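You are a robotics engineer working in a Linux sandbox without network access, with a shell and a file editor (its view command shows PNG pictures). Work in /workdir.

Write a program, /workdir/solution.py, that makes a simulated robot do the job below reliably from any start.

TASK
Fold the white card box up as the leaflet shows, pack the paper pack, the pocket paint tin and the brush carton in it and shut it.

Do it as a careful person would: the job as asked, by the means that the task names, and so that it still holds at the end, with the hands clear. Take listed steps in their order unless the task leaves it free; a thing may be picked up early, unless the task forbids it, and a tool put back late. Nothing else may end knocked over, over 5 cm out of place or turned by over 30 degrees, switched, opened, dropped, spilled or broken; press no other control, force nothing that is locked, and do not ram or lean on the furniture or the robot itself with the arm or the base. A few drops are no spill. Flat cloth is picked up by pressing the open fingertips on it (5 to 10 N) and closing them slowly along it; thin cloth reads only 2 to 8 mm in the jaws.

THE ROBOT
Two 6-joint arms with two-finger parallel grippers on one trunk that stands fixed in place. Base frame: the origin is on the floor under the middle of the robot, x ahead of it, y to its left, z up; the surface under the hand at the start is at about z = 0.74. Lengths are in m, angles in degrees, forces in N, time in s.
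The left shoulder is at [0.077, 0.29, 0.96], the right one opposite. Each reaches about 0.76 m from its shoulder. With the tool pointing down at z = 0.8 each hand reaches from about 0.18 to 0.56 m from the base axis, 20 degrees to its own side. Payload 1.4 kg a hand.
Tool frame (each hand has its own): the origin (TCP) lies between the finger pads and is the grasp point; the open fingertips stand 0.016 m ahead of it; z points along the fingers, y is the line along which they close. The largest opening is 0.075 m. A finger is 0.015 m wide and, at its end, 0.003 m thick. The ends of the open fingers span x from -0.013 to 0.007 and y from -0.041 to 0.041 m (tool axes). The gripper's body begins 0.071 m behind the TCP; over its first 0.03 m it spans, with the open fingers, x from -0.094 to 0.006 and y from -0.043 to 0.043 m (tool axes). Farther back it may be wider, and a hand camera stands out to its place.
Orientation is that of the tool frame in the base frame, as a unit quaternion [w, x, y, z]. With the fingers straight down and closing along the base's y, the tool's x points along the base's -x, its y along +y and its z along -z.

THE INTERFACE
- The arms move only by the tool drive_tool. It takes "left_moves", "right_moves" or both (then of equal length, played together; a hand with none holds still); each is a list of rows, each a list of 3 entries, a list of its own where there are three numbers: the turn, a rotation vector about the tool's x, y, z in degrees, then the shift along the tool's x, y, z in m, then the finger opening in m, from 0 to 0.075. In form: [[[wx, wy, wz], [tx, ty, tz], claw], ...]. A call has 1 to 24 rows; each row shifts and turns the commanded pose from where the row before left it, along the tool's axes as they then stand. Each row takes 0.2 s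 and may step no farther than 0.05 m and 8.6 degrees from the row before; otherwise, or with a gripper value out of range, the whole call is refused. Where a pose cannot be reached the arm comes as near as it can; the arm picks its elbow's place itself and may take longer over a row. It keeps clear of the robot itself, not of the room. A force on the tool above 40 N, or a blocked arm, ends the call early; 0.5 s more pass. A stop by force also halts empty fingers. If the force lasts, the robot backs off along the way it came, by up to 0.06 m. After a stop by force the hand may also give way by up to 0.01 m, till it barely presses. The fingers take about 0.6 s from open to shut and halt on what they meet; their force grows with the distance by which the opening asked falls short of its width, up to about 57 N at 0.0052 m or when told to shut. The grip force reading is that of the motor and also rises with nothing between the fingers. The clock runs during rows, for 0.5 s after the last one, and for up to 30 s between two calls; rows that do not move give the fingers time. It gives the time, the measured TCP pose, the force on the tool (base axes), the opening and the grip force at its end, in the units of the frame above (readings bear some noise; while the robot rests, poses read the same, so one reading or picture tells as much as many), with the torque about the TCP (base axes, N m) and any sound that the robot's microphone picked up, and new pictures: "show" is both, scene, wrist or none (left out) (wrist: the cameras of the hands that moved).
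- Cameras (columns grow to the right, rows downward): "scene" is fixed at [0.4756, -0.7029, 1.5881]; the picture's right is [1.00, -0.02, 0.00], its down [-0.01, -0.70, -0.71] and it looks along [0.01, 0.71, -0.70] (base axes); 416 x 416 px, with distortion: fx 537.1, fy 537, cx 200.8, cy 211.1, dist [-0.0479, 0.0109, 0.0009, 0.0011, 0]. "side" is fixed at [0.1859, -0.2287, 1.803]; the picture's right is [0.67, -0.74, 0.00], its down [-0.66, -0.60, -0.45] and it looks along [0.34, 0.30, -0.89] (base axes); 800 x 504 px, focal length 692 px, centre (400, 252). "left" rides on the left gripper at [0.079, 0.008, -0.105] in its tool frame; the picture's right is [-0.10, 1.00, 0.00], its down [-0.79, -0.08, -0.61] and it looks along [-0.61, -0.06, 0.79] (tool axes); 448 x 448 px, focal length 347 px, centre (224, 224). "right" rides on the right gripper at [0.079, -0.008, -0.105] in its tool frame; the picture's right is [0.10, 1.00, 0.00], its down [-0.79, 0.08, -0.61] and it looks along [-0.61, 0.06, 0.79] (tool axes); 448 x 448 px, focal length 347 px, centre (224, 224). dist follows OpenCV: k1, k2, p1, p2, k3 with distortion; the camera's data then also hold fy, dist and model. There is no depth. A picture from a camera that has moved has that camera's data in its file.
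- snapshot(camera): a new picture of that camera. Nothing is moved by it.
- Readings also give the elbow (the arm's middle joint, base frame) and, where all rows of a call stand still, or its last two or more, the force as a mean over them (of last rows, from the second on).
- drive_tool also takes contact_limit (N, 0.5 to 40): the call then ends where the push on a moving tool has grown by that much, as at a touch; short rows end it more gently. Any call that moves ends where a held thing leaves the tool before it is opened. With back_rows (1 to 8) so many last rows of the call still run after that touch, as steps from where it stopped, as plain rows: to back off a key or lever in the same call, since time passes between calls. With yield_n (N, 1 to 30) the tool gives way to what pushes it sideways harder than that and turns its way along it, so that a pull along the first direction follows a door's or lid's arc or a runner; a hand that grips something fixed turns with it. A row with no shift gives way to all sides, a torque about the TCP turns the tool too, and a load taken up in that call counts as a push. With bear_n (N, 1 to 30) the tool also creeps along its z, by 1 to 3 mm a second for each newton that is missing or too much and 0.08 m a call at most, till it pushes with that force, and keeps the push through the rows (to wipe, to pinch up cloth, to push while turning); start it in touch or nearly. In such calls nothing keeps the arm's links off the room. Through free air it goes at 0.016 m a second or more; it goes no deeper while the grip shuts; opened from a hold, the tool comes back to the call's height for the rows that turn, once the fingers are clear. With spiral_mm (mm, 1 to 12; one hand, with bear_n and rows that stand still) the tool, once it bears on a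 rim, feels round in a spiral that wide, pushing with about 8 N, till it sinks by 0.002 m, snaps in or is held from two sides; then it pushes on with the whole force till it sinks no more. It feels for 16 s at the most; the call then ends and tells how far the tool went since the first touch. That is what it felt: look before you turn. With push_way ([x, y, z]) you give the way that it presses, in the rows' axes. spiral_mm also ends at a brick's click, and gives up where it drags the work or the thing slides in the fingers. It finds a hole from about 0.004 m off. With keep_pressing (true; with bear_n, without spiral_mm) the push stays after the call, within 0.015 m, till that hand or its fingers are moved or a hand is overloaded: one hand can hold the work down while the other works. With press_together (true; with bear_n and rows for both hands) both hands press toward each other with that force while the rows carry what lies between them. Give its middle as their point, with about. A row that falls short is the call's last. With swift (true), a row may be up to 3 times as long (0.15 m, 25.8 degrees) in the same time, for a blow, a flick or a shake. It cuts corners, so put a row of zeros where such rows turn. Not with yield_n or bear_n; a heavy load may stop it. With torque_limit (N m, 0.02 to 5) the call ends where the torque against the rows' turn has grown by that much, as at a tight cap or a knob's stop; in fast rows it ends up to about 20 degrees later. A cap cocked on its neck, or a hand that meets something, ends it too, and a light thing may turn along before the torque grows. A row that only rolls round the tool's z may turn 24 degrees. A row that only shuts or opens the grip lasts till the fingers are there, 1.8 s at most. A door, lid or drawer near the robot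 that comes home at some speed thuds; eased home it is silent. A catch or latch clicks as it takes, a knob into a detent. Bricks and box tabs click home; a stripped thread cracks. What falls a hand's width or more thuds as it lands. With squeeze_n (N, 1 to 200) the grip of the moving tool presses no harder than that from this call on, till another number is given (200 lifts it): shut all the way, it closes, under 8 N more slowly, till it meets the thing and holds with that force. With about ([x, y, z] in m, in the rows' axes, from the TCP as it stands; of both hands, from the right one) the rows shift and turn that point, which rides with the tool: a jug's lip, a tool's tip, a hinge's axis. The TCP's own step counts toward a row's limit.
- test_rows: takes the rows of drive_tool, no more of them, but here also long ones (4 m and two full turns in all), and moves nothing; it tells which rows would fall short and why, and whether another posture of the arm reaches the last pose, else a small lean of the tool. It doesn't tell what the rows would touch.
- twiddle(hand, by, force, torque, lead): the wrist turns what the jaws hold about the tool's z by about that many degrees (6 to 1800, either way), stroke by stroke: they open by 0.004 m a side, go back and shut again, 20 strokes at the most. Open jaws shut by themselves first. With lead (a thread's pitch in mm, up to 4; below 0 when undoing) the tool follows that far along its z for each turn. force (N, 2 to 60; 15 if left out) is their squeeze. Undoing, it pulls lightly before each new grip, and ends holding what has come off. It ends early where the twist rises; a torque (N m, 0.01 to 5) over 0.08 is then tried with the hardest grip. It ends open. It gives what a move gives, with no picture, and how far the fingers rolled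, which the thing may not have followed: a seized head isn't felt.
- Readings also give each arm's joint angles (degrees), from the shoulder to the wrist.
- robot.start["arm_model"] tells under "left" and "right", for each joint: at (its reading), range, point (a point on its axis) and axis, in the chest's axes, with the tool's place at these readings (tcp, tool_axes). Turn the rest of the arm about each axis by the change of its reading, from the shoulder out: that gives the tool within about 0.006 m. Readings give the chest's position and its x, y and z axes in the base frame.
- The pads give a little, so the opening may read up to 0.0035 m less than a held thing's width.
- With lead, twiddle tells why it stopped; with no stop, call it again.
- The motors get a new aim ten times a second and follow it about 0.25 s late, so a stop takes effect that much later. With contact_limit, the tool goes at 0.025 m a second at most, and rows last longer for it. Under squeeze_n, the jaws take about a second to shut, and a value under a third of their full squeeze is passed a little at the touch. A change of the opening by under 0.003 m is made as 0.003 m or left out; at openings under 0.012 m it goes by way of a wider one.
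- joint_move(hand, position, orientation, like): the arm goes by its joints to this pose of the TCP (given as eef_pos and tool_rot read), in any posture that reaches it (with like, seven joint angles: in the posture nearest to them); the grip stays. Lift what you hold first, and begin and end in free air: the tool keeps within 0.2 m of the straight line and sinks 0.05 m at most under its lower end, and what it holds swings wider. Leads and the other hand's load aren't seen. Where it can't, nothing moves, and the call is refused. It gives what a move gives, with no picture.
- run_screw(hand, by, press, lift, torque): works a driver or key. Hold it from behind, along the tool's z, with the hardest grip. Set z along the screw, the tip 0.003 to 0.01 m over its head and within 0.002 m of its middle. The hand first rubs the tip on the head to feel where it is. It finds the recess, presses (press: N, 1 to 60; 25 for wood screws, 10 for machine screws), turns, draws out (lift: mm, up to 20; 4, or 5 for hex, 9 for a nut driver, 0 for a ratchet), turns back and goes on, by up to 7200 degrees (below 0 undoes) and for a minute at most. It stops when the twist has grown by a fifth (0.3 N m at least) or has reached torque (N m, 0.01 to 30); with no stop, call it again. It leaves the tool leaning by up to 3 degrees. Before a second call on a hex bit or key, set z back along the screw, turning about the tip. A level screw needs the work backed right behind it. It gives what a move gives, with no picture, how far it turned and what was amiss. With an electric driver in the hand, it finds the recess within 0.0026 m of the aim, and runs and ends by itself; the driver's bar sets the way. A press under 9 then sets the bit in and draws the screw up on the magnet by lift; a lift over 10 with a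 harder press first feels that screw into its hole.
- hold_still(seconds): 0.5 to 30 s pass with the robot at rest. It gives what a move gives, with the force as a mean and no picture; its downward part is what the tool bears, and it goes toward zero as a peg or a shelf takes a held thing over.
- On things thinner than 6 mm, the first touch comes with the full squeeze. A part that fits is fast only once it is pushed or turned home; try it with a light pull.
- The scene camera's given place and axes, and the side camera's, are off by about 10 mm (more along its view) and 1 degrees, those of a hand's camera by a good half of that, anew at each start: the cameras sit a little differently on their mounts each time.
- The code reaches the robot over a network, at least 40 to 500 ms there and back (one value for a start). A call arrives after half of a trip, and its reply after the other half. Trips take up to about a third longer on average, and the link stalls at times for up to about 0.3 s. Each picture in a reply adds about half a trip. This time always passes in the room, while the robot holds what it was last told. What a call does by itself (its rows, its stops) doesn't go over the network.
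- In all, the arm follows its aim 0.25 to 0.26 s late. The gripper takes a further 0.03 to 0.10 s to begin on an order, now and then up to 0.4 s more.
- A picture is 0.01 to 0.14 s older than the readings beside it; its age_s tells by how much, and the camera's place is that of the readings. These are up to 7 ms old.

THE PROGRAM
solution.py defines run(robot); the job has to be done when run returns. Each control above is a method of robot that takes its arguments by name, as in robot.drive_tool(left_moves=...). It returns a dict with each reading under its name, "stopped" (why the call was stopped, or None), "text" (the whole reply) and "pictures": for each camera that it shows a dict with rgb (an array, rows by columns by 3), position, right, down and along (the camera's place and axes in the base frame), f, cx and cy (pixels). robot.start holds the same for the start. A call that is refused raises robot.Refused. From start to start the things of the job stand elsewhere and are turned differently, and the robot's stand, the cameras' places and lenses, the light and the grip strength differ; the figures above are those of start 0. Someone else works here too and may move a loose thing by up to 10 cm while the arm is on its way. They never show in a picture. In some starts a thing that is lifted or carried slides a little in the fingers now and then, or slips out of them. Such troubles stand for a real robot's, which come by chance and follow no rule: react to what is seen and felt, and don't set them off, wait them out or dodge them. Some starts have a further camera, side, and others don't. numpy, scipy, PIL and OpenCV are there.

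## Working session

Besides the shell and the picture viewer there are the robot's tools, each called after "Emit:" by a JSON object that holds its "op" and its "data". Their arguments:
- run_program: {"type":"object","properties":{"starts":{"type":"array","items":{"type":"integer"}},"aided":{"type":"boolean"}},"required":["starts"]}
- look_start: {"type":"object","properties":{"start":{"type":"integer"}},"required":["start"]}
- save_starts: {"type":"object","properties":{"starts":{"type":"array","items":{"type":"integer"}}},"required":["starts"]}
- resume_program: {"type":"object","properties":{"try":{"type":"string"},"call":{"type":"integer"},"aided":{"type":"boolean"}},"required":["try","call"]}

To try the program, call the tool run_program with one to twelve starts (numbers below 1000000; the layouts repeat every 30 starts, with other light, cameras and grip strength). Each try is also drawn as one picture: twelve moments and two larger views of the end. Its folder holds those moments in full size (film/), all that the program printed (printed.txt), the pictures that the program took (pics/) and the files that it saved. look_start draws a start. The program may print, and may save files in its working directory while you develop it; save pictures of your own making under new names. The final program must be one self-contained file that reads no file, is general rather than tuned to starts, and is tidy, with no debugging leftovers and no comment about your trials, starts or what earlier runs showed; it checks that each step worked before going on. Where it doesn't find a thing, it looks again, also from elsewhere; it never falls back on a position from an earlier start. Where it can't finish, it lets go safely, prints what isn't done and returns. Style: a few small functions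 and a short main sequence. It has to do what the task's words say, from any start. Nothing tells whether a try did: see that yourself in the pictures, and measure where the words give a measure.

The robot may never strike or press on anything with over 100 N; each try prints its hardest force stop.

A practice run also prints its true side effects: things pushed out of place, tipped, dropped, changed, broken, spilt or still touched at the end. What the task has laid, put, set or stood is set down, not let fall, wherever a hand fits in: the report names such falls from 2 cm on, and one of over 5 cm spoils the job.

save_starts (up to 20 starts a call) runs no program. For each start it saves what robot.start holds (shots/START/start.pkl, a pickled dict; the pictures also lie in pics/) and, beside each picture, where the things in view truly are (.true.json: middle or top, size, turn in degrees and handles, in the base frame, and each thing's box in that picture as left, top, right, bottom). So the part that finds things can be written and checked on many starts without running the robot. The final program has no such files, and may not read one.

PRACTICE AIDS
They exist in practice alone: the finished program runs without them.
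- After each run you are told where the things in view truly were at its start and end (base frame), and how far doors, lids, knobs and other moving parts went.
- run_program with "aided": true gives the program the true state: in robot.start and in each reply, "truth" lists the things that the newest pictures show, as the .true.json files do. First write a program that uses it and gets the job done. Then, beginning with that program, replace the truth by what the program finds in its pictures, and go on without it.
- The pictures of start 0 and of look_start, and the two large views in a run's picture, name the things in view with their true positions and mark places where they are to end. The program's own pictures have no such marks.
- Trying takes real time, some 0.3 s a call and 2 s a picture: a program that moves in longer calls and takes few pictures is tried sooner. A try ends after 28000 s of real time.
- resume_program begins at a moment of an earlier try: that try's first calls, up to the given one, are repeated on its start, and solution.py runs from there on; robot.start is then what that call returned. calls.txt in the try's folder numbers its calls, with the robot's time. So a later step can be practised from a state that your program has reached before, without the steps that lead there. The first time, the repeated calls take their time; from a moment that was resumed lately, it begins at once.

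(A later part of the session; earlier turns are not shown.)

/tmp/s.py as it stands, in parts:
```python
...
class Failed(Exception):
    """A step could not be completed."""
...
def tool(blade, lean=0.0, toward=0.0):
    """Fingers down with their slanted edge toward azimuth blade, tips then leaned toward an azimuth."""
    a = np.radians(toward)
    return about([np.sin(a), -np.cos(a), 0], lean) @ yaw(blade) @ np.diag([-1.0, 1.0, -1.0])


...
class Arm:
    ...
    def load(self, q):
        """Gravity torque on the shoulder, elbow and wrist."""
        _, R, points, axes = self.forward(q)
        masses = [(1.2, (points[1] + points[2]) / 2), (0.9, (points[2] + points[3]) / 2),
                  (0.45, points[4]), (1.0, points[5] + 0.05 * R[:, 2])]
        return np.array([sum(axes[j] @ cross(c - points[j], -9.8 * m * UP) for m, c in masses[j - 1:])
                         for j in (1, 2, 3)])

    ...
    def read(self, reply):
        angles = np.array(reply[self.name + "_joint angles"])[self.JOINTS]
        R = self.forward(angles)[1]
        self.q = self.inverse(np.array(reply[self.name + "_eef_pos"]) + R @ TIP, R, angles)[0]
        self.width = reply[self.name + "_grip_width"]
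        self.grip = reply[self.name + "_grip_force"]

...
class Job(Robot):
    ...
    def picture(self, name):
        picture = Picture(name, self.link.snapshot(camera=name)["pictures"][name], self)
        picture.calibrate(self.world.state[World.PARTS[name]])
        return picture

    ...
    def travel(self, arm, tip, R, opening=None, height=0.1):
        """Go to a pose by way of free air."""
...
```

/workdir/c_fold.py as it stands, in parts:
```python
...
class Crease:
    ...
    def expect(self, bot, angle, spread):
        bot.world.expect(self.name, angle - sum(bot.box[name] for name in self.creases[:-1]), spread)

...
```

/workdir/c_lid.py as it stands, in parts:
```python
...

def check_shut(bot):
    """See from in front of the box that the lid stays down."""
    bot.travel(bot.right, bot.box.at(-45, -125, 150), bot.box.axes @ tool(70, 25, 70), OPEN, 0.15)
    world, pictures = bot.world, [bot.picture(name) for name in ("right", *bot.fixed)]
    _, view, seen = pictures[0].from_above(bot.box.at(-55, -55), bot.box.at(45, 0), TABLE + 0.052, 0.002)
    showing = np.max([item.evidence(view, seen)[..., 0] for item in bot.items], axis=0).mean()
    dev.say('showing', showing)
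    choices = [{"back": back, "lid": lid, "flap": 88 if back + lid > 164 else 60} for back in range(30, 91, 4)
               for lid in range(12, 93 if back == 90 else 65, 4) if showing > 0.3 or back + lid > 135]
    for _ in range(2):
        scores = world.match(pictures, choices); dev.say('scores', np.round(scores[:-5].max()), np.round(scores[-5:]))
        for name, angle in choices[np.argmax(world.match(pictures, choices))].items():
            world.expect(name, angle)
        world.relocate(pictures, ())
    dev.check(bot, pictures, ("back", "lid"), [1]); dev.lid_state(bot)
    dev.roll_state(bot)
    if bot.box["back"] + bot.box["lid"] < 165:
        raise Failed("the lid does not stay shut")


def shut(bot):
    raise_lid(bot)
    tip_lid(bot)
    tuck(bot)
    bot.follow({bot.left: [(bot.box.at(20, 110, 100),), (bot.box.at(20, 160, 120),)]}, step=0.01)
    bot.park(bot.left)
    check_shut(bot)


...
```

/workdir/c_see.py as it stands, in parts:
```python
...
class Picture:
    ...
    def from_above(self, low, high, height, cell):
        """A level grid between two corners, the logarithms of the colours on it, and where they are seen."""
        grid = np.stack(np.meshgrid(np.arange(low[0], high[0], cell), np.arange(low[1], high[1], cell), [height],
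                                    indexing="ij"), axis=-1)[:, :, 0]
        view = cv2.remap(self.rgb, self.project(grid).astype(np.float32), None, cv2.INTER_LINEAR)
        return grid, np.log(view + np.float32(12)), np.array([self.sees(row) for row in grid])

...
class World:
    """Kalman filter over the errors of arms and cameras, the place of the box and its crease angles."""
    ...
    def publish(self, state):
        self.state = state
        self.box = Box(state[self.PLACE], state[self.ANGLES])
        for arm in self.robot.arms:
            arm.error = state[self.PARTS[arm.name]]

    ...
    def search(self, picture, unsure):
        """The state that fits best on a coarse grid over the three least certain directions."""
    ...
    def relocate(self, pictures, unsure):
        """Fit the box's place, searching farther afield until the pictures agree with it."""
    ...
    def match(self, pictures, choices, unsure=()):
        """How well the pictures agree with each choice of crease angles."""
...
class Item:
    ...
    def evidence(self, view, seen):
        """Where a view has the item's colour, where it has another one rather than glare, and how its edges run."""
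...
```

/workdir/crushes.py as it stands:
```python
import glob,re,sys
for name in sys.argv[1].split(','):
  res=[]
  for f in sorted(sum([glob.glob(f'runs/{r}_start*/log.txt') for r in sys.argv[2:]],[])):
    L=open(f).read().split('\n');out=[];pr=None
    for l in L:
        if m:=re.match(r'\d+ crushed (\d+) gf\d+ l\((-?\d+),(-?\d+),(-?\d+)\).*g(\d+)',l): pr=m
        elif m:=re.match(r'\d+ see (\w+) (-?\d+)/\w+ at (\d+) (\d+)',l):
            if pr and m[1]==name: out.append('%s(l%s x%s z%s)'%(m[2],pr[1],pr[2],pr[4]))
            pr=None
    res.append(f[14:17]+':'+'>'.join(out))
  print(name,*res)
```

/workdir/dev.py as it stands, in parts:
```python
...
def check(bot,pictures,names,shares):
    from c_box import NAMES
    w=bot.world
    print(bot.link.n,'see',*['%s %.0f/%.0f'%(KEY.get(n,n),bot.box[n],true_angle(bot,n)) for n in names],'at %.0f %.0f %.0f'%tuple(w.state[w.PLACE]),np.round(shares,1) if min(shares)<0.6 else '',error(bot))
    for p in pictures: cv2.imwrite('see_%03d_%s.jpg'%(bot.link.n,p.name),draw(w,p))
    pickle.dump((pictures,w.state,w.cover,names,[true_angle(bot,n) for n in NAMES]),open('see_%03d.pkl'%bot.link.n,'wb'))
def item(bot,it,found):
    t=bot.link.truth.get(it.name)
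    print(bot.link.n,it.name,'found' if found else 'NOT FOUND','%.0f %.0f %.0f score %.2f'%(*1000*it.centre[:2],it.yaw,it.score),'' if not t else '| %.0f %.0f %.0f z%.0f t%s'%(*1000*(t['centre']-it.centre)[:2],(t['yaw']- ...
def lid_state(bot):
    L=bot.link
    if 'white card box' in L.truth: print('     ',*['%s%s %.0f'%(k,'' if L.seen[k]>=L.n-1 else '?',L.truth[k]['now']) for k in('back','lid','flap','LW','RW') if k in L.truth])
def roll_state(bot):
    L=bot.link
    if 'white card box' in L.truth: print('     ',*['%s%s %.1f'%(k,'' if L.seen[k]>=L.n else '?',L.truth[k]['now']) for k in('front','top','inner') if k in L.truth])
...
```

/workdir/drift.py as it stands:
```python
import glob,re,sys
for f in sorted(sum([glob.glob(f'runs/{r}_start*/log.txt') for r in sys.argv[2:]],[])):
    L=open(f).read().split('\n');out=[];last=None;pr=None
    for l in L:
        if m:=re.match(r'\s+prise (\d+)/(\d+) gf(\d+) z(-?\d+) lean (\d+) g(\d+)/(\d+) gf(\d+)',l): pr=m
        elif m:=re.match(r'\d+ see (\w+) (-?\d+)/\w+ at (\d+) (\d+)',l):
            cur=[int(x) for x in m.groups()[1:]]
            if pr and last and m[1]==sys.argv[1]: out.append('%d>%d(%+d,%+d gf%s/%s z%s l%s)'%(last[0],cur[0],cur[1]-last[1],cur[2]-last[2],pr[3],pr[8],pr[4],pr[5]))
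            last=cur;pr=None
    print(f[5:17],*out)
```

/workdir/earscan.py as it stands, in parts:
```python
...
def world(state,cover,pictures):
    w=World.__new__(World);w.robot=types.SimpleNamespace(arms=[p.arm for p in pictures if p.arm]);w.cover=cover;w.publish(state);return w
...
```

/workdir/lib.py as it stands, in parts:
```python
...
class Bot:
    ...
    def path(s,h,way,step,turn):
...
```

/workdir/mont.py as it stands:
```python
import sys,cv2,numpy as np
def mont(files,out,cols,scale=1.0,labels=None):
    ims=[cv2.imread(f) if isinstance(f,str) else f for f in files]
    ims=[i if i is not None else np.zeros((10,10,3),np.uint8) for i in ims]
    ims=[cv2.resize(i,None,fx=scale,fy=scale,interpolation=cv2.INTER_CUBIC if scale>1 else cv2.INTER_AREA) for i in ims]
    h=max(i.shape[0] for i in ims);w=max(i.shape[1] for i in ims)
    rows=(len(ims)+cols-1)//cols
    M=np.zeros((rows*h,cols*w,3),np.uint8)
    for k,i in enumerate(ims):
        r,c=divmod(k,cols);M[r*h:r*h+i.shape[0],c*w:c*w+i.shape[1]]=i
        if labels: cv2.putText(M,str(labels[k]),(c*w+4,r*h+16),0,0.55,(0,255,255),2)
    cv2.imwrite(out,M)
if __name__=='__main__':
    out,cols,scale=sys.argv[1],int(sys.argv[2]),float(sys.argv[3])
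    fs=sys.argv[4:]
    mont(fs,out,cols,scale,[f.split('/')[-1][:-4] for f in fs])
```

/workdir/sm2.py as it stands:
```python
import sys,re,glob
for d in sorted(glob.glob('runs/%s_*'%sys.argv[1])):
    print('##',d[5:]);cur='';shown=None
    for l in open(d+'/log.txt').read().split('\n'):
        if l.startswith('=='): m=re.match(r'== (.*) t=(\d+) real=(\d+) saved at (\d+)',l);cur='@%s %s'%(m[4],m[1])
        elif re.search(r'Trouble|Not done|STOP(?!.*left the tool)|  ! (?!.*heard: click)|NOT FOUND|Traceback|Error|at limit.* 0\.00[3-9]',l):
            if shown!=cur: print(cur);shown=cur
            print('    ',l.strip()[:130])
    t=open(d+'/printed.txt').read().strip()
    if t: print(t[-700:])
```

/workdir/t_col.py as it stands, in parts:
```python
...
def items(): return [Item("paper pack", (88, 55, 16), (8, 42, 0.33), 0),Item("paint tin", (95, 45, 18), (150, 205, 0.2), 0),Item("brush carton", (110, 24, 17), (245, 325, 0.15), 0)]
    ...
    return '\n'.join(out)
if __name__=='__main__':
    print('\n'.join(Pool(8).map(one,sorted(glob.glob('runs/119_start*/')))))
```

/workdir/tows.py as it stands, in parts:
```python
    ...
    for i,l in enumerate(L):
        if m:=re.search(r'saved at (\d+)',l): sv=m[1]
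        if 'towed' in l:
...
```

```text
truly, at the start (base frame, m): white card box middle [0.404, 0.084, 0.741], turned 2.0 degrees; paper pack middle [0.381, -0.217, 0.748], turned 167.0 degrees; white card box inside top [0.404, 0.086, 0.743], turned 2.0 degrees; pocket paint tin middle [0.246, -0.172, 0.749], turned -12.0 degrees; brush carton middle [0.505, -0.221, 0.748], turned 44.0 degrees; white card box left side middle [0.292, 0.079, 0.741], turned to 0.0 degrees (shut 90.0, open 0.0); white card box left front ear middle [0.297, -0.023, 0.741], turned to -0.0 degrees (shut 90.0, open 0.0); white card box left back ear middle [0.288, 0.18, 0.741], turned to 0.0 degrees (shut 90.0, open 0.0); white card box front wall middle [0.408, -0.018, 0.741], turned to -0.0 degrees (shut 90.0, open 0.0); white card box back wall middle [0.4, 0.186, 0.741], turned to -0.0 degrees (shut 90.0, open 0.0); white card box wall top middle [0.409, -0.046, 0.741], turned to -0.0 degrees (shut 90.0, open 0.0); white card box inner wall middle [0.41, -0.074, 0.741], turned to -0.0 degrees (shut 90.0, open 0.0); white card box left lid wing middle [0.294, 0.281, 0.741], turned to 0.0 degrees (shut 90.0, open 0.0); white card box right side middle [0.515, 0.089, 0.741], turned to 0.0 degrees (shut 90.0, open 0.0); white card box lid middle [0.395, 0.282, 0.741], turned to 0.0 degrees (shut 90.0, open 0.0); white card box right front ear middle [0.519, -0.014, 0.741], turned to -0.0 degrees (shut 90.0, open 0.0)
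truly, at the end (base frame, m): white card box middle [0.416, 0.155, 0.741], turned -1.0 degrees; paper pack middle [0.392, 0.19, 0.751], turned 179.0 degrees; white card box inside top [0.416, 0.156, 0.743], turned -1.0 degrees; pocket paint tin middle [0.39, 0.129, 0.752], turned -1.0 degrees; brush carton middle [0.462, 0.158, 0.751], turned -91.0 degrees; brass thumb nut middle [0.269, 0.6, 0.746], turned -90.0 degrees; white page block middle [0.434, 0.566, 0.801], turned 0.0 degrees; brass thumb nut middle [0.269, 0.66, 0.746], turned -90.0 degrees; blue divider middle [0.44, 0.611, 0.801], turned 0.0 degrees; brown page block middle [0.434, 0.654, 0.801], turned 0.0 degrees; slotted block middle [0.434, 0.61, 0.753], turned -90.0 degrees; white card box left back ear middle [0.358, 0.228, 0.767], turned to 90.9 degrees (shut 90.0, open 0.0); white card box back wall middle [0.417, 0.232, 0.767], turned to 87.8 degrees (shut 90.0, open 0.0); white card box left side middle [0.329, 0.156, 0.767], turned to 89.7 degrees (shut 90.0, open 0.0); white card box right back ear middle [0.475, 0.226, 0.767], turned to 91.0 degrees (shut 90.0, open 0.0); white card box lid middle [0.416, 0.161, 0.788], turned to 94.7 degrees (shut 90.0, open 0.0)
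truly, parts that move: white card box left side turns from 90 (shut) to 0 (open) degrees: 0 at the start, 0 to 135.5 on the way, 89.7 at the end; white card box left front ear turns from 90 (shut) to 0 (open) degrees: -0 at the start, -2.3 to 153 on the way, 89.6 at the end; white card box left back ear turns from 90 (shut) to 0 (open) degrees: 0 at the start, -2.3 to 160.4 on the way, 90.9 at the end; white card box front wall turns from 90 (shut) to 0 (open) degrees: -0 at the start, -2.3 to 91.3 on the way, 89.5 at the end; white card box back wall turns from 90 (shut) to 0 (open) degrees: -0 at the start, -1.6 to 90.5 on the way, 87.8 at the end; white card box wall top turns from 90 (shut) to 0 (open) degrees: -0 at the start, -0.1 to 93.8 on the way, 93.7 at the end; white card box inner wall turns from 90 (shut) to 0 (open) degrees: -0 at the start, -0 to 123.7 on the way, 86.7 at the end; white card box left lid wing turns from 90 (shut) to 0 (open) degrees: 0 at the start, 0 to 154.5 on the way, 89 at the end

start 307: the program ran to its end; ended at 1540 s after 681 calls; force stops 0; side effects: none; picture: runs/140_start307/film.png
truly, at the start (base frame, m): white card box middle [0.442, 0.291, 0.741], turned 141.0 degrees; paper pack middle [0.483, -0.062, 0.748], turned 162.0 degrees; white card box inside top [0.441, 0.289, 0.743], turned 141.0 degrees; pocket paint tin middle [0.327, -0.148, 0.749], turned 128.0 degrees; brush carton middle [0.609, -0.11, 0.748], turned 85.0 degrees; white card box right back ear middle [0.292, 0.281, 0.741], turned to 0.0 degrees (shut 90.0, open 0.0); white card box back wall middle [0.379, 0.211, 0.741], turned to -0.0 degrees (shut 90.0, open 0.0); white card box right lid wing middle [0.237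, 0.197, 0.741], turned to 0.0 degrees (shut 90.0, open 0.0); white card box lid middle [0.318, 0.136, 0.741], turned to 0.0 degrees (shut 90.0, open 0.0); white card box right side middle [0.355, 0.36, 0.741], turned to 0.0 degrees (shut 90.0, open 0.0); white card box left back ear middle [0.466, 0.142, 0.741], turned to 0.0 degrees (shut 90.0, open 0.0); white card box lid flap middle [0.261, 0.064, 0.741], turned to 0.0 degrees (shut 90.0, open 0.0); white card box left lid wing middle [0.395, 0.07, 0.741], turned to 0.0 degrees (shut 90.0, open 0.0); white card box left side middle [0.529, 0.221, 0.741], turned to -0.0 degrees (shut 90.0, open 0.0); white card box right front ear middle [0.419, 0.44, 0.741], turned to -0.0 degrees (shut 90.0, open 0.0); white card box front wall middle [0.506, 0.37, 0.741], turned to -0.0 degrees (shut 90.0, open 0.0)
truly, at the end (base frame, m): white card box middle [0.391, 0.162, 0.741], turned 1.0 degrees; white card box inside top [0.391, 0.163, 0.743], turned 1.0 degrees; pocket paint tin middle [0.364, 0.136, 0.752], turned -178.0 degrees; brush carton middle [0.44, 0.168, 0.751], turned -89.0 degrees; brass thumb nut middle [0.319, 0.7, 0.746], turned -90.0 degrees; white card box left back ear middle [0.331, 0.234, 0.767], turned to 89.4 degrees (shut 90.0, open 0.0); white card box back wall middle [0.389, 0.239, 0.767], turned to 87.6 degrees (shut 90.0, open 0.0); white card box left lid wing middle [0.308, 0.165, 0.77], turned to 87.9 degrees (shut 90.0, open 0.0); white card box left side middle [0.304, 0.16, 0.767], turned to 89.7 degrees (shut 90.0, open 0.0); white page block middle [0.484, 0.666, 0.801], turned 0.0 degrees; white card box right back ear middle [0.448, 0.236, 0.767], turned to 89.4 degrees (shut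 90.0, open 0.0); white card box lid middle [0.391, 0.169, 0.789], turned to 94.6 degrees (shut 90.0, open 0.0); blue divider middle [0.49, 0.711, 0.801], turned 0.0 degrees; slotted block middle [0.484, 0.71, 0.753], turned -90.0 degrees; brown page block middle [0.484, 0.754, 0.801], turned 0.0 degrees
truly, parts that move: white card box right back ear turns from 90 (shut) to 0 (open) degrees: 0 at the start, -11 to 161.5 on the way, 89.4 at the end; white card box back wall turns from 90 (shut) to 0 (open) degrees: -0 at the start, -1.2 to 90.5 on the way, 87.6 at the end; white card box right lid wing turns from 90 (shut) to 0 (open) degrees: 0 at the start, 0 to 159.5 on the way, 89.6 at the end; white card box lid turns from 90 (shut) to 0 (open) degrees: 0 at the start, -2.6 to 94.6 on the way, 94.6 at the end; white card box right side turns from 90 (shut) to 0 (open) degrees: 0 at the start, 0 to 139.9 on the way, 89.7 at the end; white card box left back ear turns from 90 (shut) to 0 (open) degrees: 0 at the start, -6.4 to 159.8 on the way, 89.4 at the end; white card box lid flap turns from 90 (shut) to 0 (open) degrees: 0 at the start, 0 to 106.4 on the way, 83.9 at the end; white card box left lid wing turns from 90 (shut) to 0 (open) degrees: 0 at the start, 0 to 151.7 on the way, 87.9 at the end

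start 308: the program ran to its end; ended at 1379 s after 654 calls; force stops 0; side effects: none; picture: runs/140_start308/film.png
truly, at the start (base frame, m): white card box middle [0.443, 0.182, 0.741], turned 10.0 degrees; paper pack middle [0.426, -0.094, 0.748], turned -82.0 degrees; white card box inside top [0.442, 0.183, 0.743], turned 10.0 degrees; pocket paint tin middle [0.323, -0.041, 0.749], turned -122.0 degrees; brush carton middle [0.584, -0.065, 0.748], turned 116.0 degrees; white card box left side middle [0.333, 0.162, 0.741], turned to 0.0 degrees (shut 90.0, open 0.0); white card box left front ear middle [0.351, 0.061, 0.741], turned to -0.0 degrees (shut 90.0, open 0.0); white card box left back ear middle [0.315, 0.262, 0.741], turned to 0.0 degrees (shut 90.0, open 0.0); white card box front wall middle [0.46, 0.081, 0.741], turned to -0.0 degrees (shut 90.0, open 0.0); white card box wall top middle [0.465, 0.054, 0.741], turned to -0.0 degrees (shut 90.0, open 0.0); white card box back wall middle [0.425, 0.282, 0.741], turned to -0.0 degrees (shut 90.0, open 0.0); white card box inner wall middle [0.47, 0.026, 0.741], turned to 0.0 degrees (shut 90.0, open 0.0); white card box left lid wing middle [0.308, 0.362, 0.741], turned to 0.0 degrees (shut 90.0, open 0.0); white card box right side middle [0.553, 0.201, 0.741], turned to 0.0 degrees (shut 90.0, open 0.0); white card box right front ear middle [0.57, 0.1, 0.741], turned to -0.0 degrees (shut 90.0, open 0.0); white card box lid middle [0.408, 0.377, 0.741], turned to 0.0 degrees (shut 90.0, open 0.0)
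truly, at the end (base frame, m): white card box middle [0.413, 0.149, 0.741], turned 1.0 degrees; paper pack middle [0.389, 0.186, 0.751], turned -179.0 degrees; pocket paint tin middle [0.391, 0.125, 0.752], turned -179.0 degrees; brush carton middle [0.464, 0.16, 0.755], turned 91.0 degrees; white card box left back ear middle [0.354, 0.222, 0.767], turned to 89.4 degrees (shut 90.0, open 0.0); brass thumb nut middle [0.319, 0.75, 0.746], turned -90.0 degrees; white card box back wall middle [0.412, 0.227, 0.767], turned to 87.5 degrees (shut 90.0, open 0.0); white card box left lid wing middle [0.331, 0.153, 0.771], turned to 87.9 degrees (shut 90.0, open 0.0); white page block middle [0.484, 0.716, 0.801], turned 0.0 degrees; white card box left side middle [0.327, 0.148, 0.767], turned to 89.5 degrees (shut 90.0, open 0.0); white card box right back ear middle [0.471, 0.224, 0.767], turned to 89.4 degrees (shut 90.0, open 0.0); white card box lid middle [0.413, 0.156, 0.79], turned to 93.6 degrees (shut 90.0, open 0.0); brass thumb nut middle [0.319, 0.81, 0.746], turned -90.0 degrees; blue divider middle [0.49, 0.761, 0.801], turned 0.0 degrees
truly, parts that move: white card box left side turns from 90 (shut) to 0 (open) degrees: 0 at the start, 0 to 134.8 on the way, 89.5 at the end; white card box left front ear turns from 90 (shut) to 0 (open) degrees: -0 at the start, -1.1 to 154 on the way, 89.6 at the end; white card box left back ear turns from 90 (shut) to 0 (open) degrees: 0 at the start, -1.1 to 160.1 on the way, 89.4 at the end; white card box front wall turns from 90 (shut) to 0 (open) degrees: -0 at the start, -1 to 90.7 on the way, 89.5 at the end; white card box wall top turns from 90 (shut) to 0 (open) degrees: -0 at the start, -0.1 to 92.3 on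 the way, 92.1 at the end; white card box back wall turns from 90 (shut) to 0 (open) degrees: -0 at the start, -1.7 to 90.5 on the way, 87.5 at the end; white card box inner wall turns from 90 (shut) to 0 (open) degrees: 0 at the start, 0 to 122.9 on the way, 88.1 at the end; white card box left lid wing turns from 90 (shut) to 0 (open) degrees: 0 at the start, 0 to 154.6 on the way, 87.9 at the end

start 309: the program ran to its end; ended at 1270 s after 636 calls; force stops 0; side effects: none; picture: runs/140_start309/film.png
truly, at the start (base frame, m): white card box middle [0.425, 0.239, 0.741], turned 24.0 degrees; paper pack middle [0.473, -0.033, 0.748], turned -101.0 degrees; white card box inside top [0.425, 0.24, 0.743], turned 24.0 degrees; pocket paint tin middle [0.459, -0.133, 0.749], turned -178.0 degrees; brush carton middle [0.588, -0.001, 0.748], turned 91.0 degrees; white card box left side middle [0.323, 0.193, 0.741], turned to 0.0 degrees (shut 90.0, open 0.0); white card box left front ear middle [0.365, 0.1, 0.741], turned to -0.0 degrees (shut 90.0, open 0.0); white card box front wall middle [0.467, 0.146, 0.741], turned to -0.0 degrees (shut 90.0, open 0.0); white card box left back ear middle [0.282, 0.286, 0.741], turned to 0.0 degrees (shut 90.0, open 0.0); white card box wall top middle [0.478, 0.12, 0.741], turned to -0.0 degrees (shut 90.0, open 0.0); white card box inner wall middle [0.49, 0.094, 0.741], turned to 0.0 degrees (shut 90.0, open 0.0); white card box back wall middle [0.384, 0.332, 0.741], turned to -0.0 degrees (shut 90.0, open 0.0); white card box right side middle [0.527, 0.284, 0.741], turned to -0.0 degrees (shut 90.0, open 0.0); white card box right front ear middle [0.569, 0.191, 0.741], turned to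 -0.0 degrees (shut 90.0, open 0.0); white card box left lid wing middle [0.251, 0.381, 0.741], turned to 0.0 degrees (shut 90.0, open 0.0); white card box right back ear middle [0.486, 0.377, 0.741], turned to 0.0 degrees (shut 90.0, open 0.0)
truly, at the end (base frame, m): white card box middle [0.399, 0.157, 0.741], turned 1.0 degrees; paper pack middle [0.375, 0.192, 0.751], turned -178.0 degrees; pocket paint tin middle [0.38, 0.133, 0.752], turned -178.0 degrees; brush carton middle [0.448, 0.168, 0.751], turned -89.0 degrees; white card box left back ear middle [0.339, 0.229, 0.767], turned to 89.4 degrees (shut 90.0, open 0.0); white card box back wall middle [0.397, 0.234, 0.767], turned to 87.5 degrees (shut 90.0, open 0.0); brass thumb nut middle [0.319, 0.75, 0.746], turned -90.0 degrees; white card box left lid wing middle [0.316, 0.159, 0.771], turned to 87.9 degrees (shut 90.0, open 0.0); white card box left side middle [0.313, 0.155, 0.767], turned to 89.5 degrees (shut 90.0, open 0.0); white card box right back ear middle [0.456, 0.232, 0.767], turned to 89.4 degrees (shut 90.0, open 0.0); white card box lid middle [0.399, 0.164, 0.79], turned to 93.7 degrees (shut 90.0, open 0.0); white page block middle [0.484, 0.716, 0.801], turned 0.0 degrees; brass thumb nut middle [0.319, 0.81, 0.746], turned -90.0 degrees
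truly, parts that move: white card box left side turns from 90 (shut) to 0 (open) degrees: 0 at the start, 0 to 138.5 on the way, 89.5 at the end; white card box left front ear turns from 90 (shut) to 0 (open) degrees: -0 at the start, -8.2 to 153.9 on the way, 89.6 at the end; white card box front wall turns from 90 (shut) to 0 (open) degrees: -0 at the start, -2.6 to 91.4 on the way, 89.5 at the end; white card box left back ear turns from 90 (shut) to 0 (open) degrees: 0 at the start, -8.2 to 160.2 on the way, 89.4 at the end; white card box wall top turns from 90 (shut) to 0 (open) degrees: -0 at the start, -0.1 to 92.6 on the way, 92.4 at the end; white card box inner wall turns from 90 (shut) to 0 (open) degrees: 0 at the start, 0 to 125.1 on the way, 87.9 at the end; white card box back wall turns from 90 (shut) to 0 (open) degrees: -0 at the start, -1.3 to 90.5 on the way, 87.5 at the end; white card box right side turns from 90 (shut) to 0 (open) degrees: -0 at the start, -0 to 140.8 on the way, 89.5 at the end

start 310: the program ran to its end; ended at 1216 s after 614 calls; force stops 0; side effects: none; picture: runs/140_start310/film.png
truly, at the start (base frame, m): white card box middle [0.391, 0.192, 0.741], turned -25.0 degrees; paper pack middle [0.427, -0.098, 0.748], turned -151.0 degrees; white card box inside top [0.392, 0.194, 0.743], turned -25.0 degrees; pocket paint tin middle [0.3, -0.127, 0.749], turned -124.0 degrees; brush carton middle [0.561, -0.11, 0.748], turned 144.0 degrees; white card box left side middle [0.29, 0.239, 0.741], turned to -0.0 degrees (shut 90.0, open 0.0); white card box front wall middle [0.349, 0.1, 0.741], turned to -0.0 degrees (shut 90.0, open 0.0); white card box left front ear middle [0.247, 0.146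, 0.741], turned to -0.0 degrees (shut 90.0, open 0.0); white card box wall top middle [0.337, 0.074, 0.741], turned to -0.0 degrees (shut 90.0, open 0.0); white card box back wall middle [0.434, 0.285, 0.741], turned to -0.0 degrees (shut 90.0, open 0.0); white card box inner wall middle [0.325, 0.049, 0.741], turned to 0.0 degrees (shut 90.0, open 0.0); white card box left back ear middle [0.333, 0.331, 0.741], turned to 0.0 degrees (shut 90.0, open 0.0); white card box right side middle [0.493, 0.145, 0.741], turned to 0.0 degrees (shut 90.0, open 0.0); white card box right front ear middle [0.45, 0.052, 0.741], turned to -0.0 degrees (shut 90.0, open 0.0); white card box right back ear middle [0.535, 0.237, 0.741], turned to 0.0 degrees (shut 90.0, open 0.0); white card box lid middle [0.474, 0.372, 0.741], turned to 0.0 degrees (shut 90.0, open 0.0)
truly, at the end (base frame, m): white card box middle [0.391, 0.16, 0.741], turned 0.0 degrees; paper pack middle [0.368, 0.195, 0.751], turned 179.0 degrees; white card box inside top [0.391, 0.161, 0.743], turned 0.0 degrees; pocket paint tin middle [0.37, 0.134, 0.752], turned -179.0 degrees; brush carton middle [0.441, 0.165, 0.751], turned 90.0 degrees; white card box left back ear middle [0.333, 0.233, 0.767], turned to 89.4 degrees (shut 90.0, open 0.0); brass thumb nut middle [0.319, 0.7, 0.746], turned -90.0 degrees; white card box back wall middle [0.391, 0.237, 0.767], turned to 87.6 degrees (shut 90.0, open 0.0); white card box left lid wing middle [0.31, 0.164, 0.771], turned to 91.2 degrees (shut 90.0, open 0.0); brass thumb nut middle [0.319, 0.76, 0.746], turned -90.0 degrees; white card box left side middle [0.305, 0.159, 0.767], turned to 89.7 degrees (shut 90.0, open 0.0); white page block middle [0.484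, 0.666, 0.801], turned 0.0 degrees; white card box lid middle [0.391, 0.167, 0.79], turned to 93.8 degrees (shut 90.0, open 0.0); white card box right back ear middle [0.45, 0.233, 0.767], turned to 89.5 degrees (shut 90.0, open 0.0); blue divider middle [0.49, 0.711, 0.801], turned 0.0 degrees; slotted block middle [0.484, 0.71, 0.753], turned -90.0 degrees
truly, parts that move: white card box left side turns from 90 (shut) to 0 (open) degrees: -0 at the start, -0 to 138.5 on the way, 89.7 at the end; white card box front wall turns from 90 (shut) to 0 (open) degrees: -0 at the start, -1.9 to 91.4 on the way, 89.5 at the end; white card box left front ear turns from 90 (shut) to 0 (open) degrees: -0 at the start, -8.1 to 154.4 on the way, 89.6 at the end; white card box wall top turns from 90 (shut) to 0 (open) degrees: -0 at the start, -0.1 to 93.8 on the way, 93.6 at the end; white card box back wall turns from 90 (shut) to 0 (open) degrees: -0 at the start, -1.6 to 90.5 on the way, 87.6 at the end; white card box inner wall turns from 90 (shut) to 0 (open) degrees: 0 at the start, 0 to 123.3 on the way, 86.7 at the end; white card box left back ear turns from 90 (shut) to 0 (open) degrees: 0 at the start, -8.1 to 160 on the way, 89.4 at the end; white card box right side turns from 90 (shut) to 0 (open) degrees: 0 at the start, 0 to 139.7 on the way, 89.7 at the end

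start 311: the program ran to its end; ended at 1192 s after 595 calls; force stops 0; side effects: none; picture: runs/140_start311/film.png
truly, at the start (base frame, m): white card box middle [0.421, 0.153, 0.741], turned -10.0 degrees; paper pack middle [0.46, -0.205, 0.748], turned 109.0 degrees; white card box inside top [0.421, 0.154, 0.743], turned -10.0 degrees; pocket paint tin middle [0.306, -0.154, 0.749], turned -74.0 degrees; brush carton middle [0.62, -0.094, 0.748], turned 22.0 degrees; white card box left side middle [0.311, 0.171, 0.741], turned to 0.0 degrees (shut 90.0, open 0.0); white card box left front ear middle [0.294, 0.07, 0.741], turned to -0.0 degrees (shut 90.0, open 0.0); white card box front wall middle [0.404, 0.052, 0.741], turned to -0.0 degrees (shut 90.0, open 0.0); white card box inner wall middle [0.395, -0.003, 0.741], turned to 0.0 degrees (shut 90.0, open 0.0); white card box wall top middle [0.399, 0.024, 0.741], turned to -0.0 degrees (shut 90.0, open 0.0); white card box left back ear middle [0.328, 0.271, 0.741], turned to 0.0 degrees (shut 90.0, open 0.0); white card box back wall middle [0.438, 0.253, 0.741], turned to -0.0 degrees (shut 90.0, open 0.0); white card box right side middle [0.531, 0.134, 0.741], turned to 0.0 degrees (shut 90.0, open 0.0); white card box right front ear middle [0.514, 0.033, 0.741], turned to -0.0 degrees (shut 90.0, open 0.0); white card box left lid wing middle [0.355, 0.368, 0.741], turned to 0.0 degrees (shut 90.0, open 0.0); white card box right back ear middle [0.548, 0.234, 0.741], turned to 0.0 degrees (shut 90.0, open 0.0)
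truly, at the end (base frame, m): white card box middle [0.401, 0.153, 0.741], turned 0.0 degrees; paper pack middle [0.377, 0.188, 0.751], turned 179.0 degrees; white card box inside top [0.401, 0.155, 0.743], turned 0.0 degrees; pocket paint tin middle [0.381, 0.127, 0.752], turned -179.0 degrees; brush carton middle [0.453, 0.16, 0.751], turned -90.0 degrees; white card box left back ear middle [0.343, 0.227, 0.767], turned to 89.4 degrees (shut 90.0, open 0.0); white page block middle [0.484, 0.616, 0.801], turned 0.0 degrees; white card box back wall middle [0.401, 0.231, 0.767], turned to 87.6 degrees (shut 90.0, open 0.0); blue divider middle [0.49, 0.661, 0.801], turned 0.0 degrees; white card box left side middle [0.315, 0.153, 0.767], turned to 89.7 degrees (shut 90.0, open 0.0); brown page block middle [0.484, 0.704, 0.801], turned 0.0 degrees; slotted block middle [0.484, 0.66, 0.753], turned -90.0 degrees; white card box right back ear middle [0.46, 0.227, 0.767], turned to 89.4 degrees (shut 90.0, open 0.0); white card box lid middle [0.401, 0.16, 0.79], turned to 93.9 degrees (shut 90.0, open 0.0)
truly, parts that move: white card box left side turns from 90 (shut) to 0 (open) degrees: 0 at the start, 0 to 137.9 on the way, 89.7 at the end; white card box left front ear turns from 90 (shut) to 0 (open) degrees: -0 at the start, -7 to 153.8 on the way, 89.6 at the end; white card box front wall turns from 90 (shut) to 0 (open) degrees: -0 at the start, -0.6 to 90.8 on the way, 89.4 at the end; white card box inner wall turns from 90 (shut) to 0 (open) degrees: 0 at the start, 0 to 123.1 on the way, 86.6 at the end; white card box wall top turns from 90 (shut) to 0 (open) degrees: -0 at the start, -0.1 to 93.9 on the way, 92.6 at the end; white card box left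 back ear turns from 90 (shut) to 0 (open) degrees: 0 at the start, -7 to 160.4 on the way, 89.4 at the end; white card box back wall turns from 90 (shut) to 0 (open) degrees: -0 at the start, -1.3 to 90.5 on the way, 87.6 at the end; white card box right side turns from 90 (shut) to 0 (open) degrees: 0 at the start, 0 to 140.7 on the way, 89.7 at the end
```

```bash
cd /workdir && python3 sm2.py 140 | cut -c1-130; python3 crushes.py LW,RW 140 | sed 's/([^)]*)//g'; python3 drift.py R 140; python3 tows.py 140
```

```text
## 140_start293
## 140_start294
## 140_start297
## 140_start303
## 140_start304
@572 shut the box
     Trouble: the lid does not stay shut
     Trouble: the front wall was missed
     Trouble: the front wall was missed
     Not done: shut the box, press the front edge home
## 140_start305
@16 make room for folding
     82 paint tin NOT FOUND 288 -18 81 score 0.70
## 140_start306
## 140_start307
## 140_start308
## 140_start309
## 140_start310
## 140_start311
LW 293:87 294:85>94 297:87 303:85>94 304:90 305:89 306:83>91 307:86 308:88 309:89 310:83>93 311:87
RW 293:90 294:91 297:90 303:93 304:90 305:92 306:88 307:91 308:88 309:91 310:89 311:90
140_start293 0>20(+1,-1 gf13/4 z1 l29) 20>30(+2,+0 gf10/8 z1 l26)
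140_start294 0>19(+0,+0 gf8/7 z-2 l30) 19>29(-6,-1 gf10/9 z-3 l26)
140_start297 1>19(-7,+1 gf8/4 z0 l31) 19>31(-7,+0 gf9/4 z-0 l28)
140_start303 1>18(-1,-1 gf10/6 z-1 l29) 18>29(+1,+0 gf8/8 z-1 l28)
140_start304 1>19(-1,+0 gf15/7 z-1 l30) 19>30(-1,-1 gf9/9 z-1 l29)
140_start305 0>19(-7,+0 gf15/7 z0 l30) 19>29(-4,+0 gf8/5 z-0 l27)
140_start306 1>20(+0,+0 gf10/8 z-2 l28) 20>30(-3,+0 gf12/7 z-2 l25)
140_start307 0>19(-5,+0 gf14/7 z1 l29) 19>32(-2,+0 gf8/4 z1 l27)
140_start308 1>19(-3,+0 gf11/7 z-1 l30) 19>30(-4,+0 gf8/6 z-2 l27)
140_start309 1>19(+0,+0 gf14/9 z1 l29) 19>30(+1,+0 gf9/8 z1 l27)
140_start310 0>18(-2,+0 gf10/6 z1 l29) 18>30(-5,+0 gf14/7 z1 l28)
140_start311 1>20(+2,-1 gf15/7 z0 l30) 20>30(+1,+0 gf9/7 z0 l28)
525 293 brush rel81 lean24 9 9 -41 | 572 308 brush rel-88 lean24 15 9 -68 | 580 307 brush rel67 lean24 11 11 -94 | 601 309 brush rel61 lean24 7 10 -119 | 641 297 paint rel71 lean38 18 16 -164 | 677 294 brush rel21 lean38 12 13 -190 | 718 297 brush rel19 lean45 16 15 -182 | 
```

```bash
cd /workdir && sed -n '/== shut/,$p' runs/140_start304/log.txt | cut -c1-130; grep -h -A2 showing runs/140_start30[3567]/log.txt | tr '\n' ' '; n=$(grep -A3 showing runs/140_start304/log.txt | tail -1 | cut -d' ' -f1); python3 mont.py /tmp/a.png 3 1 runs/140_start304/see_${n}_{right,side,scene}.jpg
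```

```text
== shut the box t=1274 real=1321 saved at 572
577 see at 405 194 -0 [0.6 0.7] 
579 clamp r(-59,-75,25)F(-1,-0,-7)g9  
580 carried r(-56,-109,24)F(0,-2,-6)g9  
583 see at 406 171 0 [0.6 0.8] 
584 pinched l(81,230,22)F(1,0,-5)g2  
585 lifted l(84,155,139)F(-1,-1,1)g2  
592 corner l(17,36,179)F(-1,1,-4)g43  
599 notch l(14,53,58)F(0,0,-1)g60 r(11,-122,117)F(-2,-2,1)g0  
saved at 599
   lid 146.5 1.5697331
602 push l(14,52,56)F(-0,-0,-1)g60 r(9,-73,108)F(2,5,-4)g0  
603 push l(12,51,54)F(-1,0,0)g60 r(9,-69,86)F(1,5,-3)g0  
604 push l(12,51,54)F(-1,0,0)g60 r(7,-64,77)F(2,6,-3)g0  
605 push l(12,51,54)F(-1,-0,0)g60 r(9,-60,76)F(1,7,-2)g0  
606 down l(11,47,50)F(0,-1,-12)g57 r(3,-66,56)F(-1,3,2)g0  
608 pressed l(11,50,43)F(-1,3,-10)g57 r(12,-121,97)F(-2,-3,3)g0  
   showing 0.08
   scores -24.0 [-54. -48. -50. -54. -40.]
   scores 141.0 [89. 80. 76. 70. 97.]
616 see back 91/nan lid 47/nan at 405 165 1  
Trouble: the lid does not stay shut
625 see at 411 167 1 [0.5 0. ] 
629 see at 404 166 2 [0.5 0.4] 
630 clamp r(-57,-77,48)F(4,3,-12)g29  
Trouble: the front wall was missed
642 see at 414 174 0 [0.5 0. ] 
646 see at 408 174 1 [0.5 0.4] 
647 clamp r(-56,-78,48)F(4,3,-11)g30  
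Trouble: the front wall was missed
Not done: shut the box, press the front edge home
   showing 0.016806724    scores -54.0 [-74. -78. -55. -39. -41.]    scores 88.0 [ 80.  98. 126. 146. 174.] --    showing 0.0    scores 84.0 [ 80.  90. 115. 140. 168.]    scores 106.0 [107. 113. 135. 164. 193.] --    showing 0.008571428    scores 63.0 [ 38.  18.  54. 100.  99.]    scores 128.0 [184. 201. 244. 336. 340.] --    showing 0.0    scores 112.0 [176. 190. 227. 297. 340.]    scores 122.0 [181. 209. 230. 294. 348.] --    showing 0.05882353    scores -14.0 [ 42.  65.  88.  77. 105.]    scores 92.0 [185. 191. 226. 214. 238.] --    showing 0.0    scores 88.0 [184. 207. 235. 240. 247.]    scores 108.0 [170. 206. 247. 230. 262.] --    showing 0.0    scores 87.0 [122. 126. 157. 159. 223.]    scores 111.0 [144. 170. 200. 239. 296.] --    showing 0.0    scores 87.0 [125. 142. 188. 223. 282.]    scores 98.0 [138. 151. 201. 229. 300.] 
```

View /tmp/a.png

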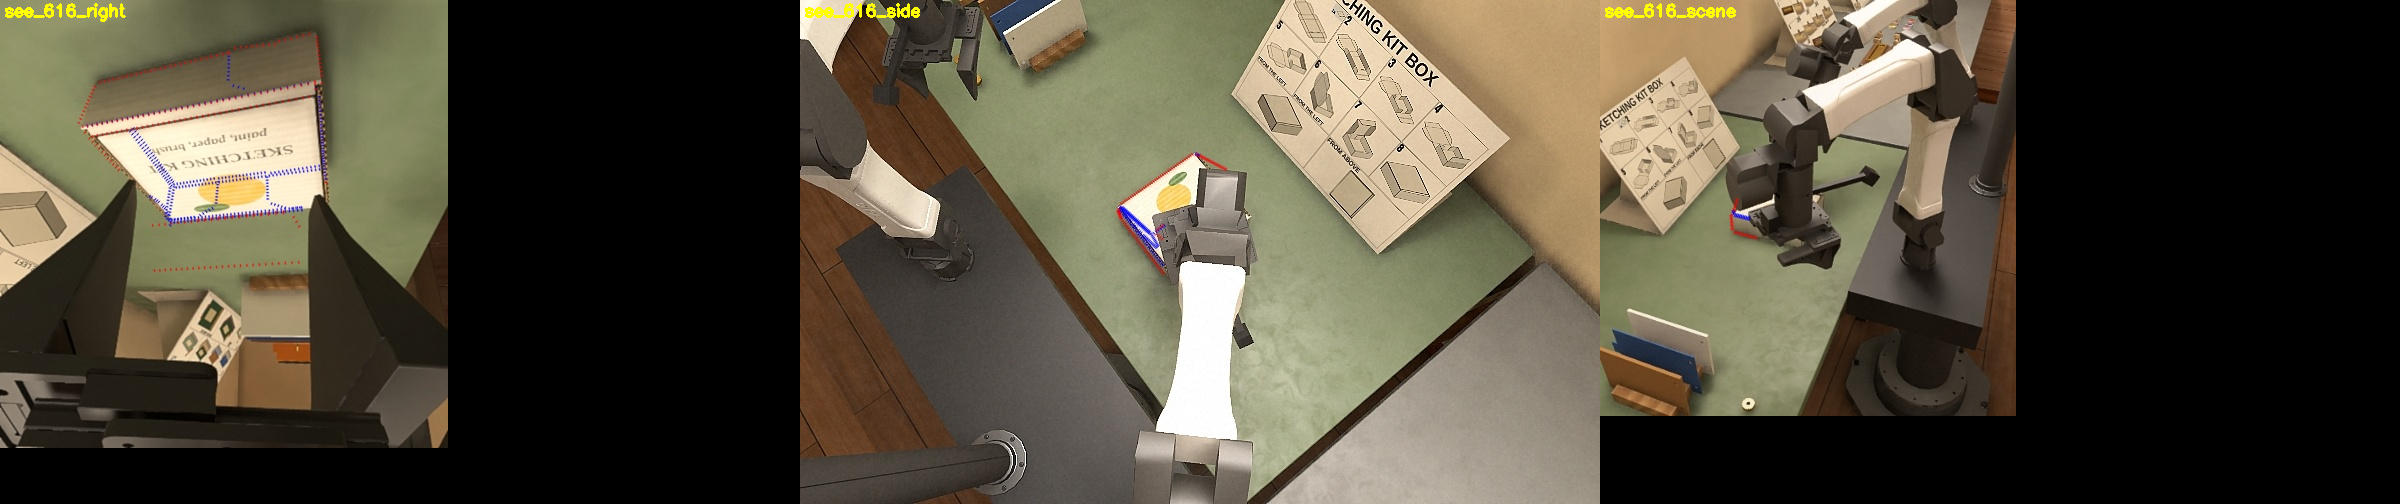

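```bash
cd /workdir && python3 - <<'E'
s=open('c_lid.py').read()
a=s.index("def check_shut");b=s.index("def shut(bot)")
s=s[:a]+'''def fit_lid(world, pictures, choices):
    """Fit the box twice, beginning with its lid shut and with its lid anywhere, and keep the better fit."""
    state, cover, fits = world.state, world.cover, []
    for first in (choices[-1:], choices[:-5]):
        world.cover = cover.copy()
        world.publish(state)
        for among in (first, choices):
            for name, angle in among[np.argmax(world.match(pictures, among))].items():
                world.expect(name, angle)
            world.relocate(pictures, ())
        fits.append((world.match(pictures, [{}])[0], len(fits), world.state, world.cover))
        dev.say('fit %.0f %.0f %.0f' % (fits[-1][0], world.box["back"], world.box["lid"]))
    _, _, state, world.cover = max(fits)
    world.publish(state)


def check_shut(bot):
    """See from in front of the box that the lid stays down."""
    bot.travel(bot.right, bot.box.at(-45, -125, 150), bot.box.axes @ tool(70, 25, 70), OPEN, 0.15)
    pictures = [bot.picture(name) for name in ("right", *bot.fixed)]
    _, view, seen = pictures[0].from_above(bot.box.at(-55, -55), bot.box.at(45, 0), TABLE + 0.052, 0.002)
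    showing = np.max([item.evidence(view, seen)[..., 0] for item in bot.items], axis=0).mean()
    dev.say('showing', showing)
    choices = [{"back": back, "lid": lid, "flap": 88 if back + lid > 164 else 60} for back in range(30, 91, 4)
               for lid in range(12, 93 if back == 90 else 65, 4) if showing > 0.25 or back + lid > 135]
    fit_lid(bot.world, pictures, choices)
    dev.check(bot, pictures, ("back", "lid"), [1]); dev.lid_state(bot)
    dev.roll_state(bot)
    if bot.box["back"] + bot.box["lid"] < 165:
        raise Failed("the lid does not stay shut")


'''+s[b:]
open('c_lid.py','w').write(s)
E
cat > t_shut.py <<'E'
import sys,glob,pickle,types,re,os,dev,time
from multiprocessing import Pool
from c_main import *
def job(f):
    L=open(f).read().split('\n');res=[]
    for i,l in enumerate(L):
        if m:=re.search(r'saved at (\d+)',l): sv=m[1]
        if 'showing' in l:
            showing=float(l.split()[1]);see=next(x for x in L[i:] if ' see ' in x);d=os.path.dirname(f)
            try:
                A,extra,I,truth,x,P=pickle.load(open(f'{d}/state_{sv}.pkl','rb'))
                pictures=pickle.load(open(f'{d}/see_{see.split()[0]}.pkl','rb'))[0]
            except Exception as e: continue
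            w=World.__new__(World);w.robot=types.SimpleNamespace(arms=[p.arm for p in pictures if p.arm]);w.cover=P;w.publish(x)
            choices = [{"back": back, "lid": lid, "flap": 88 if back + lid > 164 else 60} for back in range(30, 91, 4)
               for lid in range(12, 93 if back == 90 else 65, 4) if showing > 0.25 or back + lid > 135]
            out=[];dev.say=lambda s:out.append(s[4:]);t=time.process_time();fit_lid(w,pictures,choices)
            res.append('%s sh%.2f was %s/%s: %s -> %.0f (%.0fs)'%(d[5:],showing,see.split()[3],see.split()[5],' | '.join(out),w.box['back']+w.box['lid'],time.process_time()-t))
            if w.box['back']+w.box['lid']>165: break
    return '\n'.join(res).replace('/nan','')
if __name__=='__main__':
    for r in Pool(6).map(job,sorted(sum([glob.glob(f'runs/{r}/log.txt') for r in sys.argv[1:]],[]))):
        if r: print(r)
E
OMP_NUM_THREADS=1 python3 t_shut.py '140_*' '138_*' 136_start288 '133_*' 131_start276
```

```text
133_start276 sh0.01 was 92/88/90/95: 179 92 90 | 180 92 90 -> 183 (11s)
136_start288 sh0.62 was 30/11: 299 27 8 | 289 30 11 -> 35 (25s)
138_start288 sh0.02 was 85/96: 482 85 96 | 489 92 89 -> 181 (7s)
138_start292 sh0.02 was 90/92: 253 90 92 | 258 90 91 -> 181 (6s)
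138_start293 sh0.32 was 35/20: 179 66 24 | 233 35 20 -> 55 (20s)
138_start295 sh0.05 was 90/92: 360 90 92 | 371 91 90 -> 182 (10s)
138_start296 sh0.02 was 88/93: 321 88 93 | 312 88 93 -> 181 (7s)
138_start297 sh0.00 was 90/91: 478 90 91 | 469 90 91 -> 180 (2s)
138_start298 sh0.00 was 90/91: 332 90 91 | 336 90 91 -> 180 (5s)
138_start299 sh0.04 was 89/91: 232 89 91 | 232 89 91 -> 181 (4s)
138_start300 sh0.03 was 90/90: 369 90 90 | 418 88 92 -> 181 (7s)
138_start301 sh0.01 was 92/88: 389 92 88 | 386 92 88 -> 180 (5s)
138_start302 sh0.06 was 88/93: 393 88 93 | 402 89 92 -> 181 (10s)
140_start293 sh0.03 was 89/92: 307 89 92 | 305 89 92 -> 181 (12s)
140_start294 sh0.04 was 92/90: 191 92 89 | 235 92 90 -> 181 (7s)
140_start297 sh0.01 was 90/91: 475 90 91 | 466 90 91 -> 181 (2s)
140_start303 sh0.02 was 89/91: 179 89 91 | 209 89 91 -> 181 (3s)
140_start304 sh0.08 was 91/47: 206 90 90 | 126 91 47 -> 180 (9s)
140_start305 sh0.01 was 89/91: 397 89 91 | 398 89 91 -> 180 (3s)
140_start306 sh0.06 was 91/90: 285 91 90 | 277 92 89 -> 181 (12s)
140_start307 sh0.00 was 91/90: 308 91 90 | 305 92 89 -> 182 (7s)
140_start308 sh0.02 was 89/91: 362 89 91 | 362 89 91 -> 180 (2s)
140_start309 sh0.02 was 90/91: 272 90 91 | 270 89 91 -> 181 (2s)
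140_start310 sh0.00 was 92/90: 373 92 90 | 351 92 89 -> 181 (11s)
140_start311 sh0.02 was 92/89: 328 91 90 | 319 91 90 -> 181 (5s)
```

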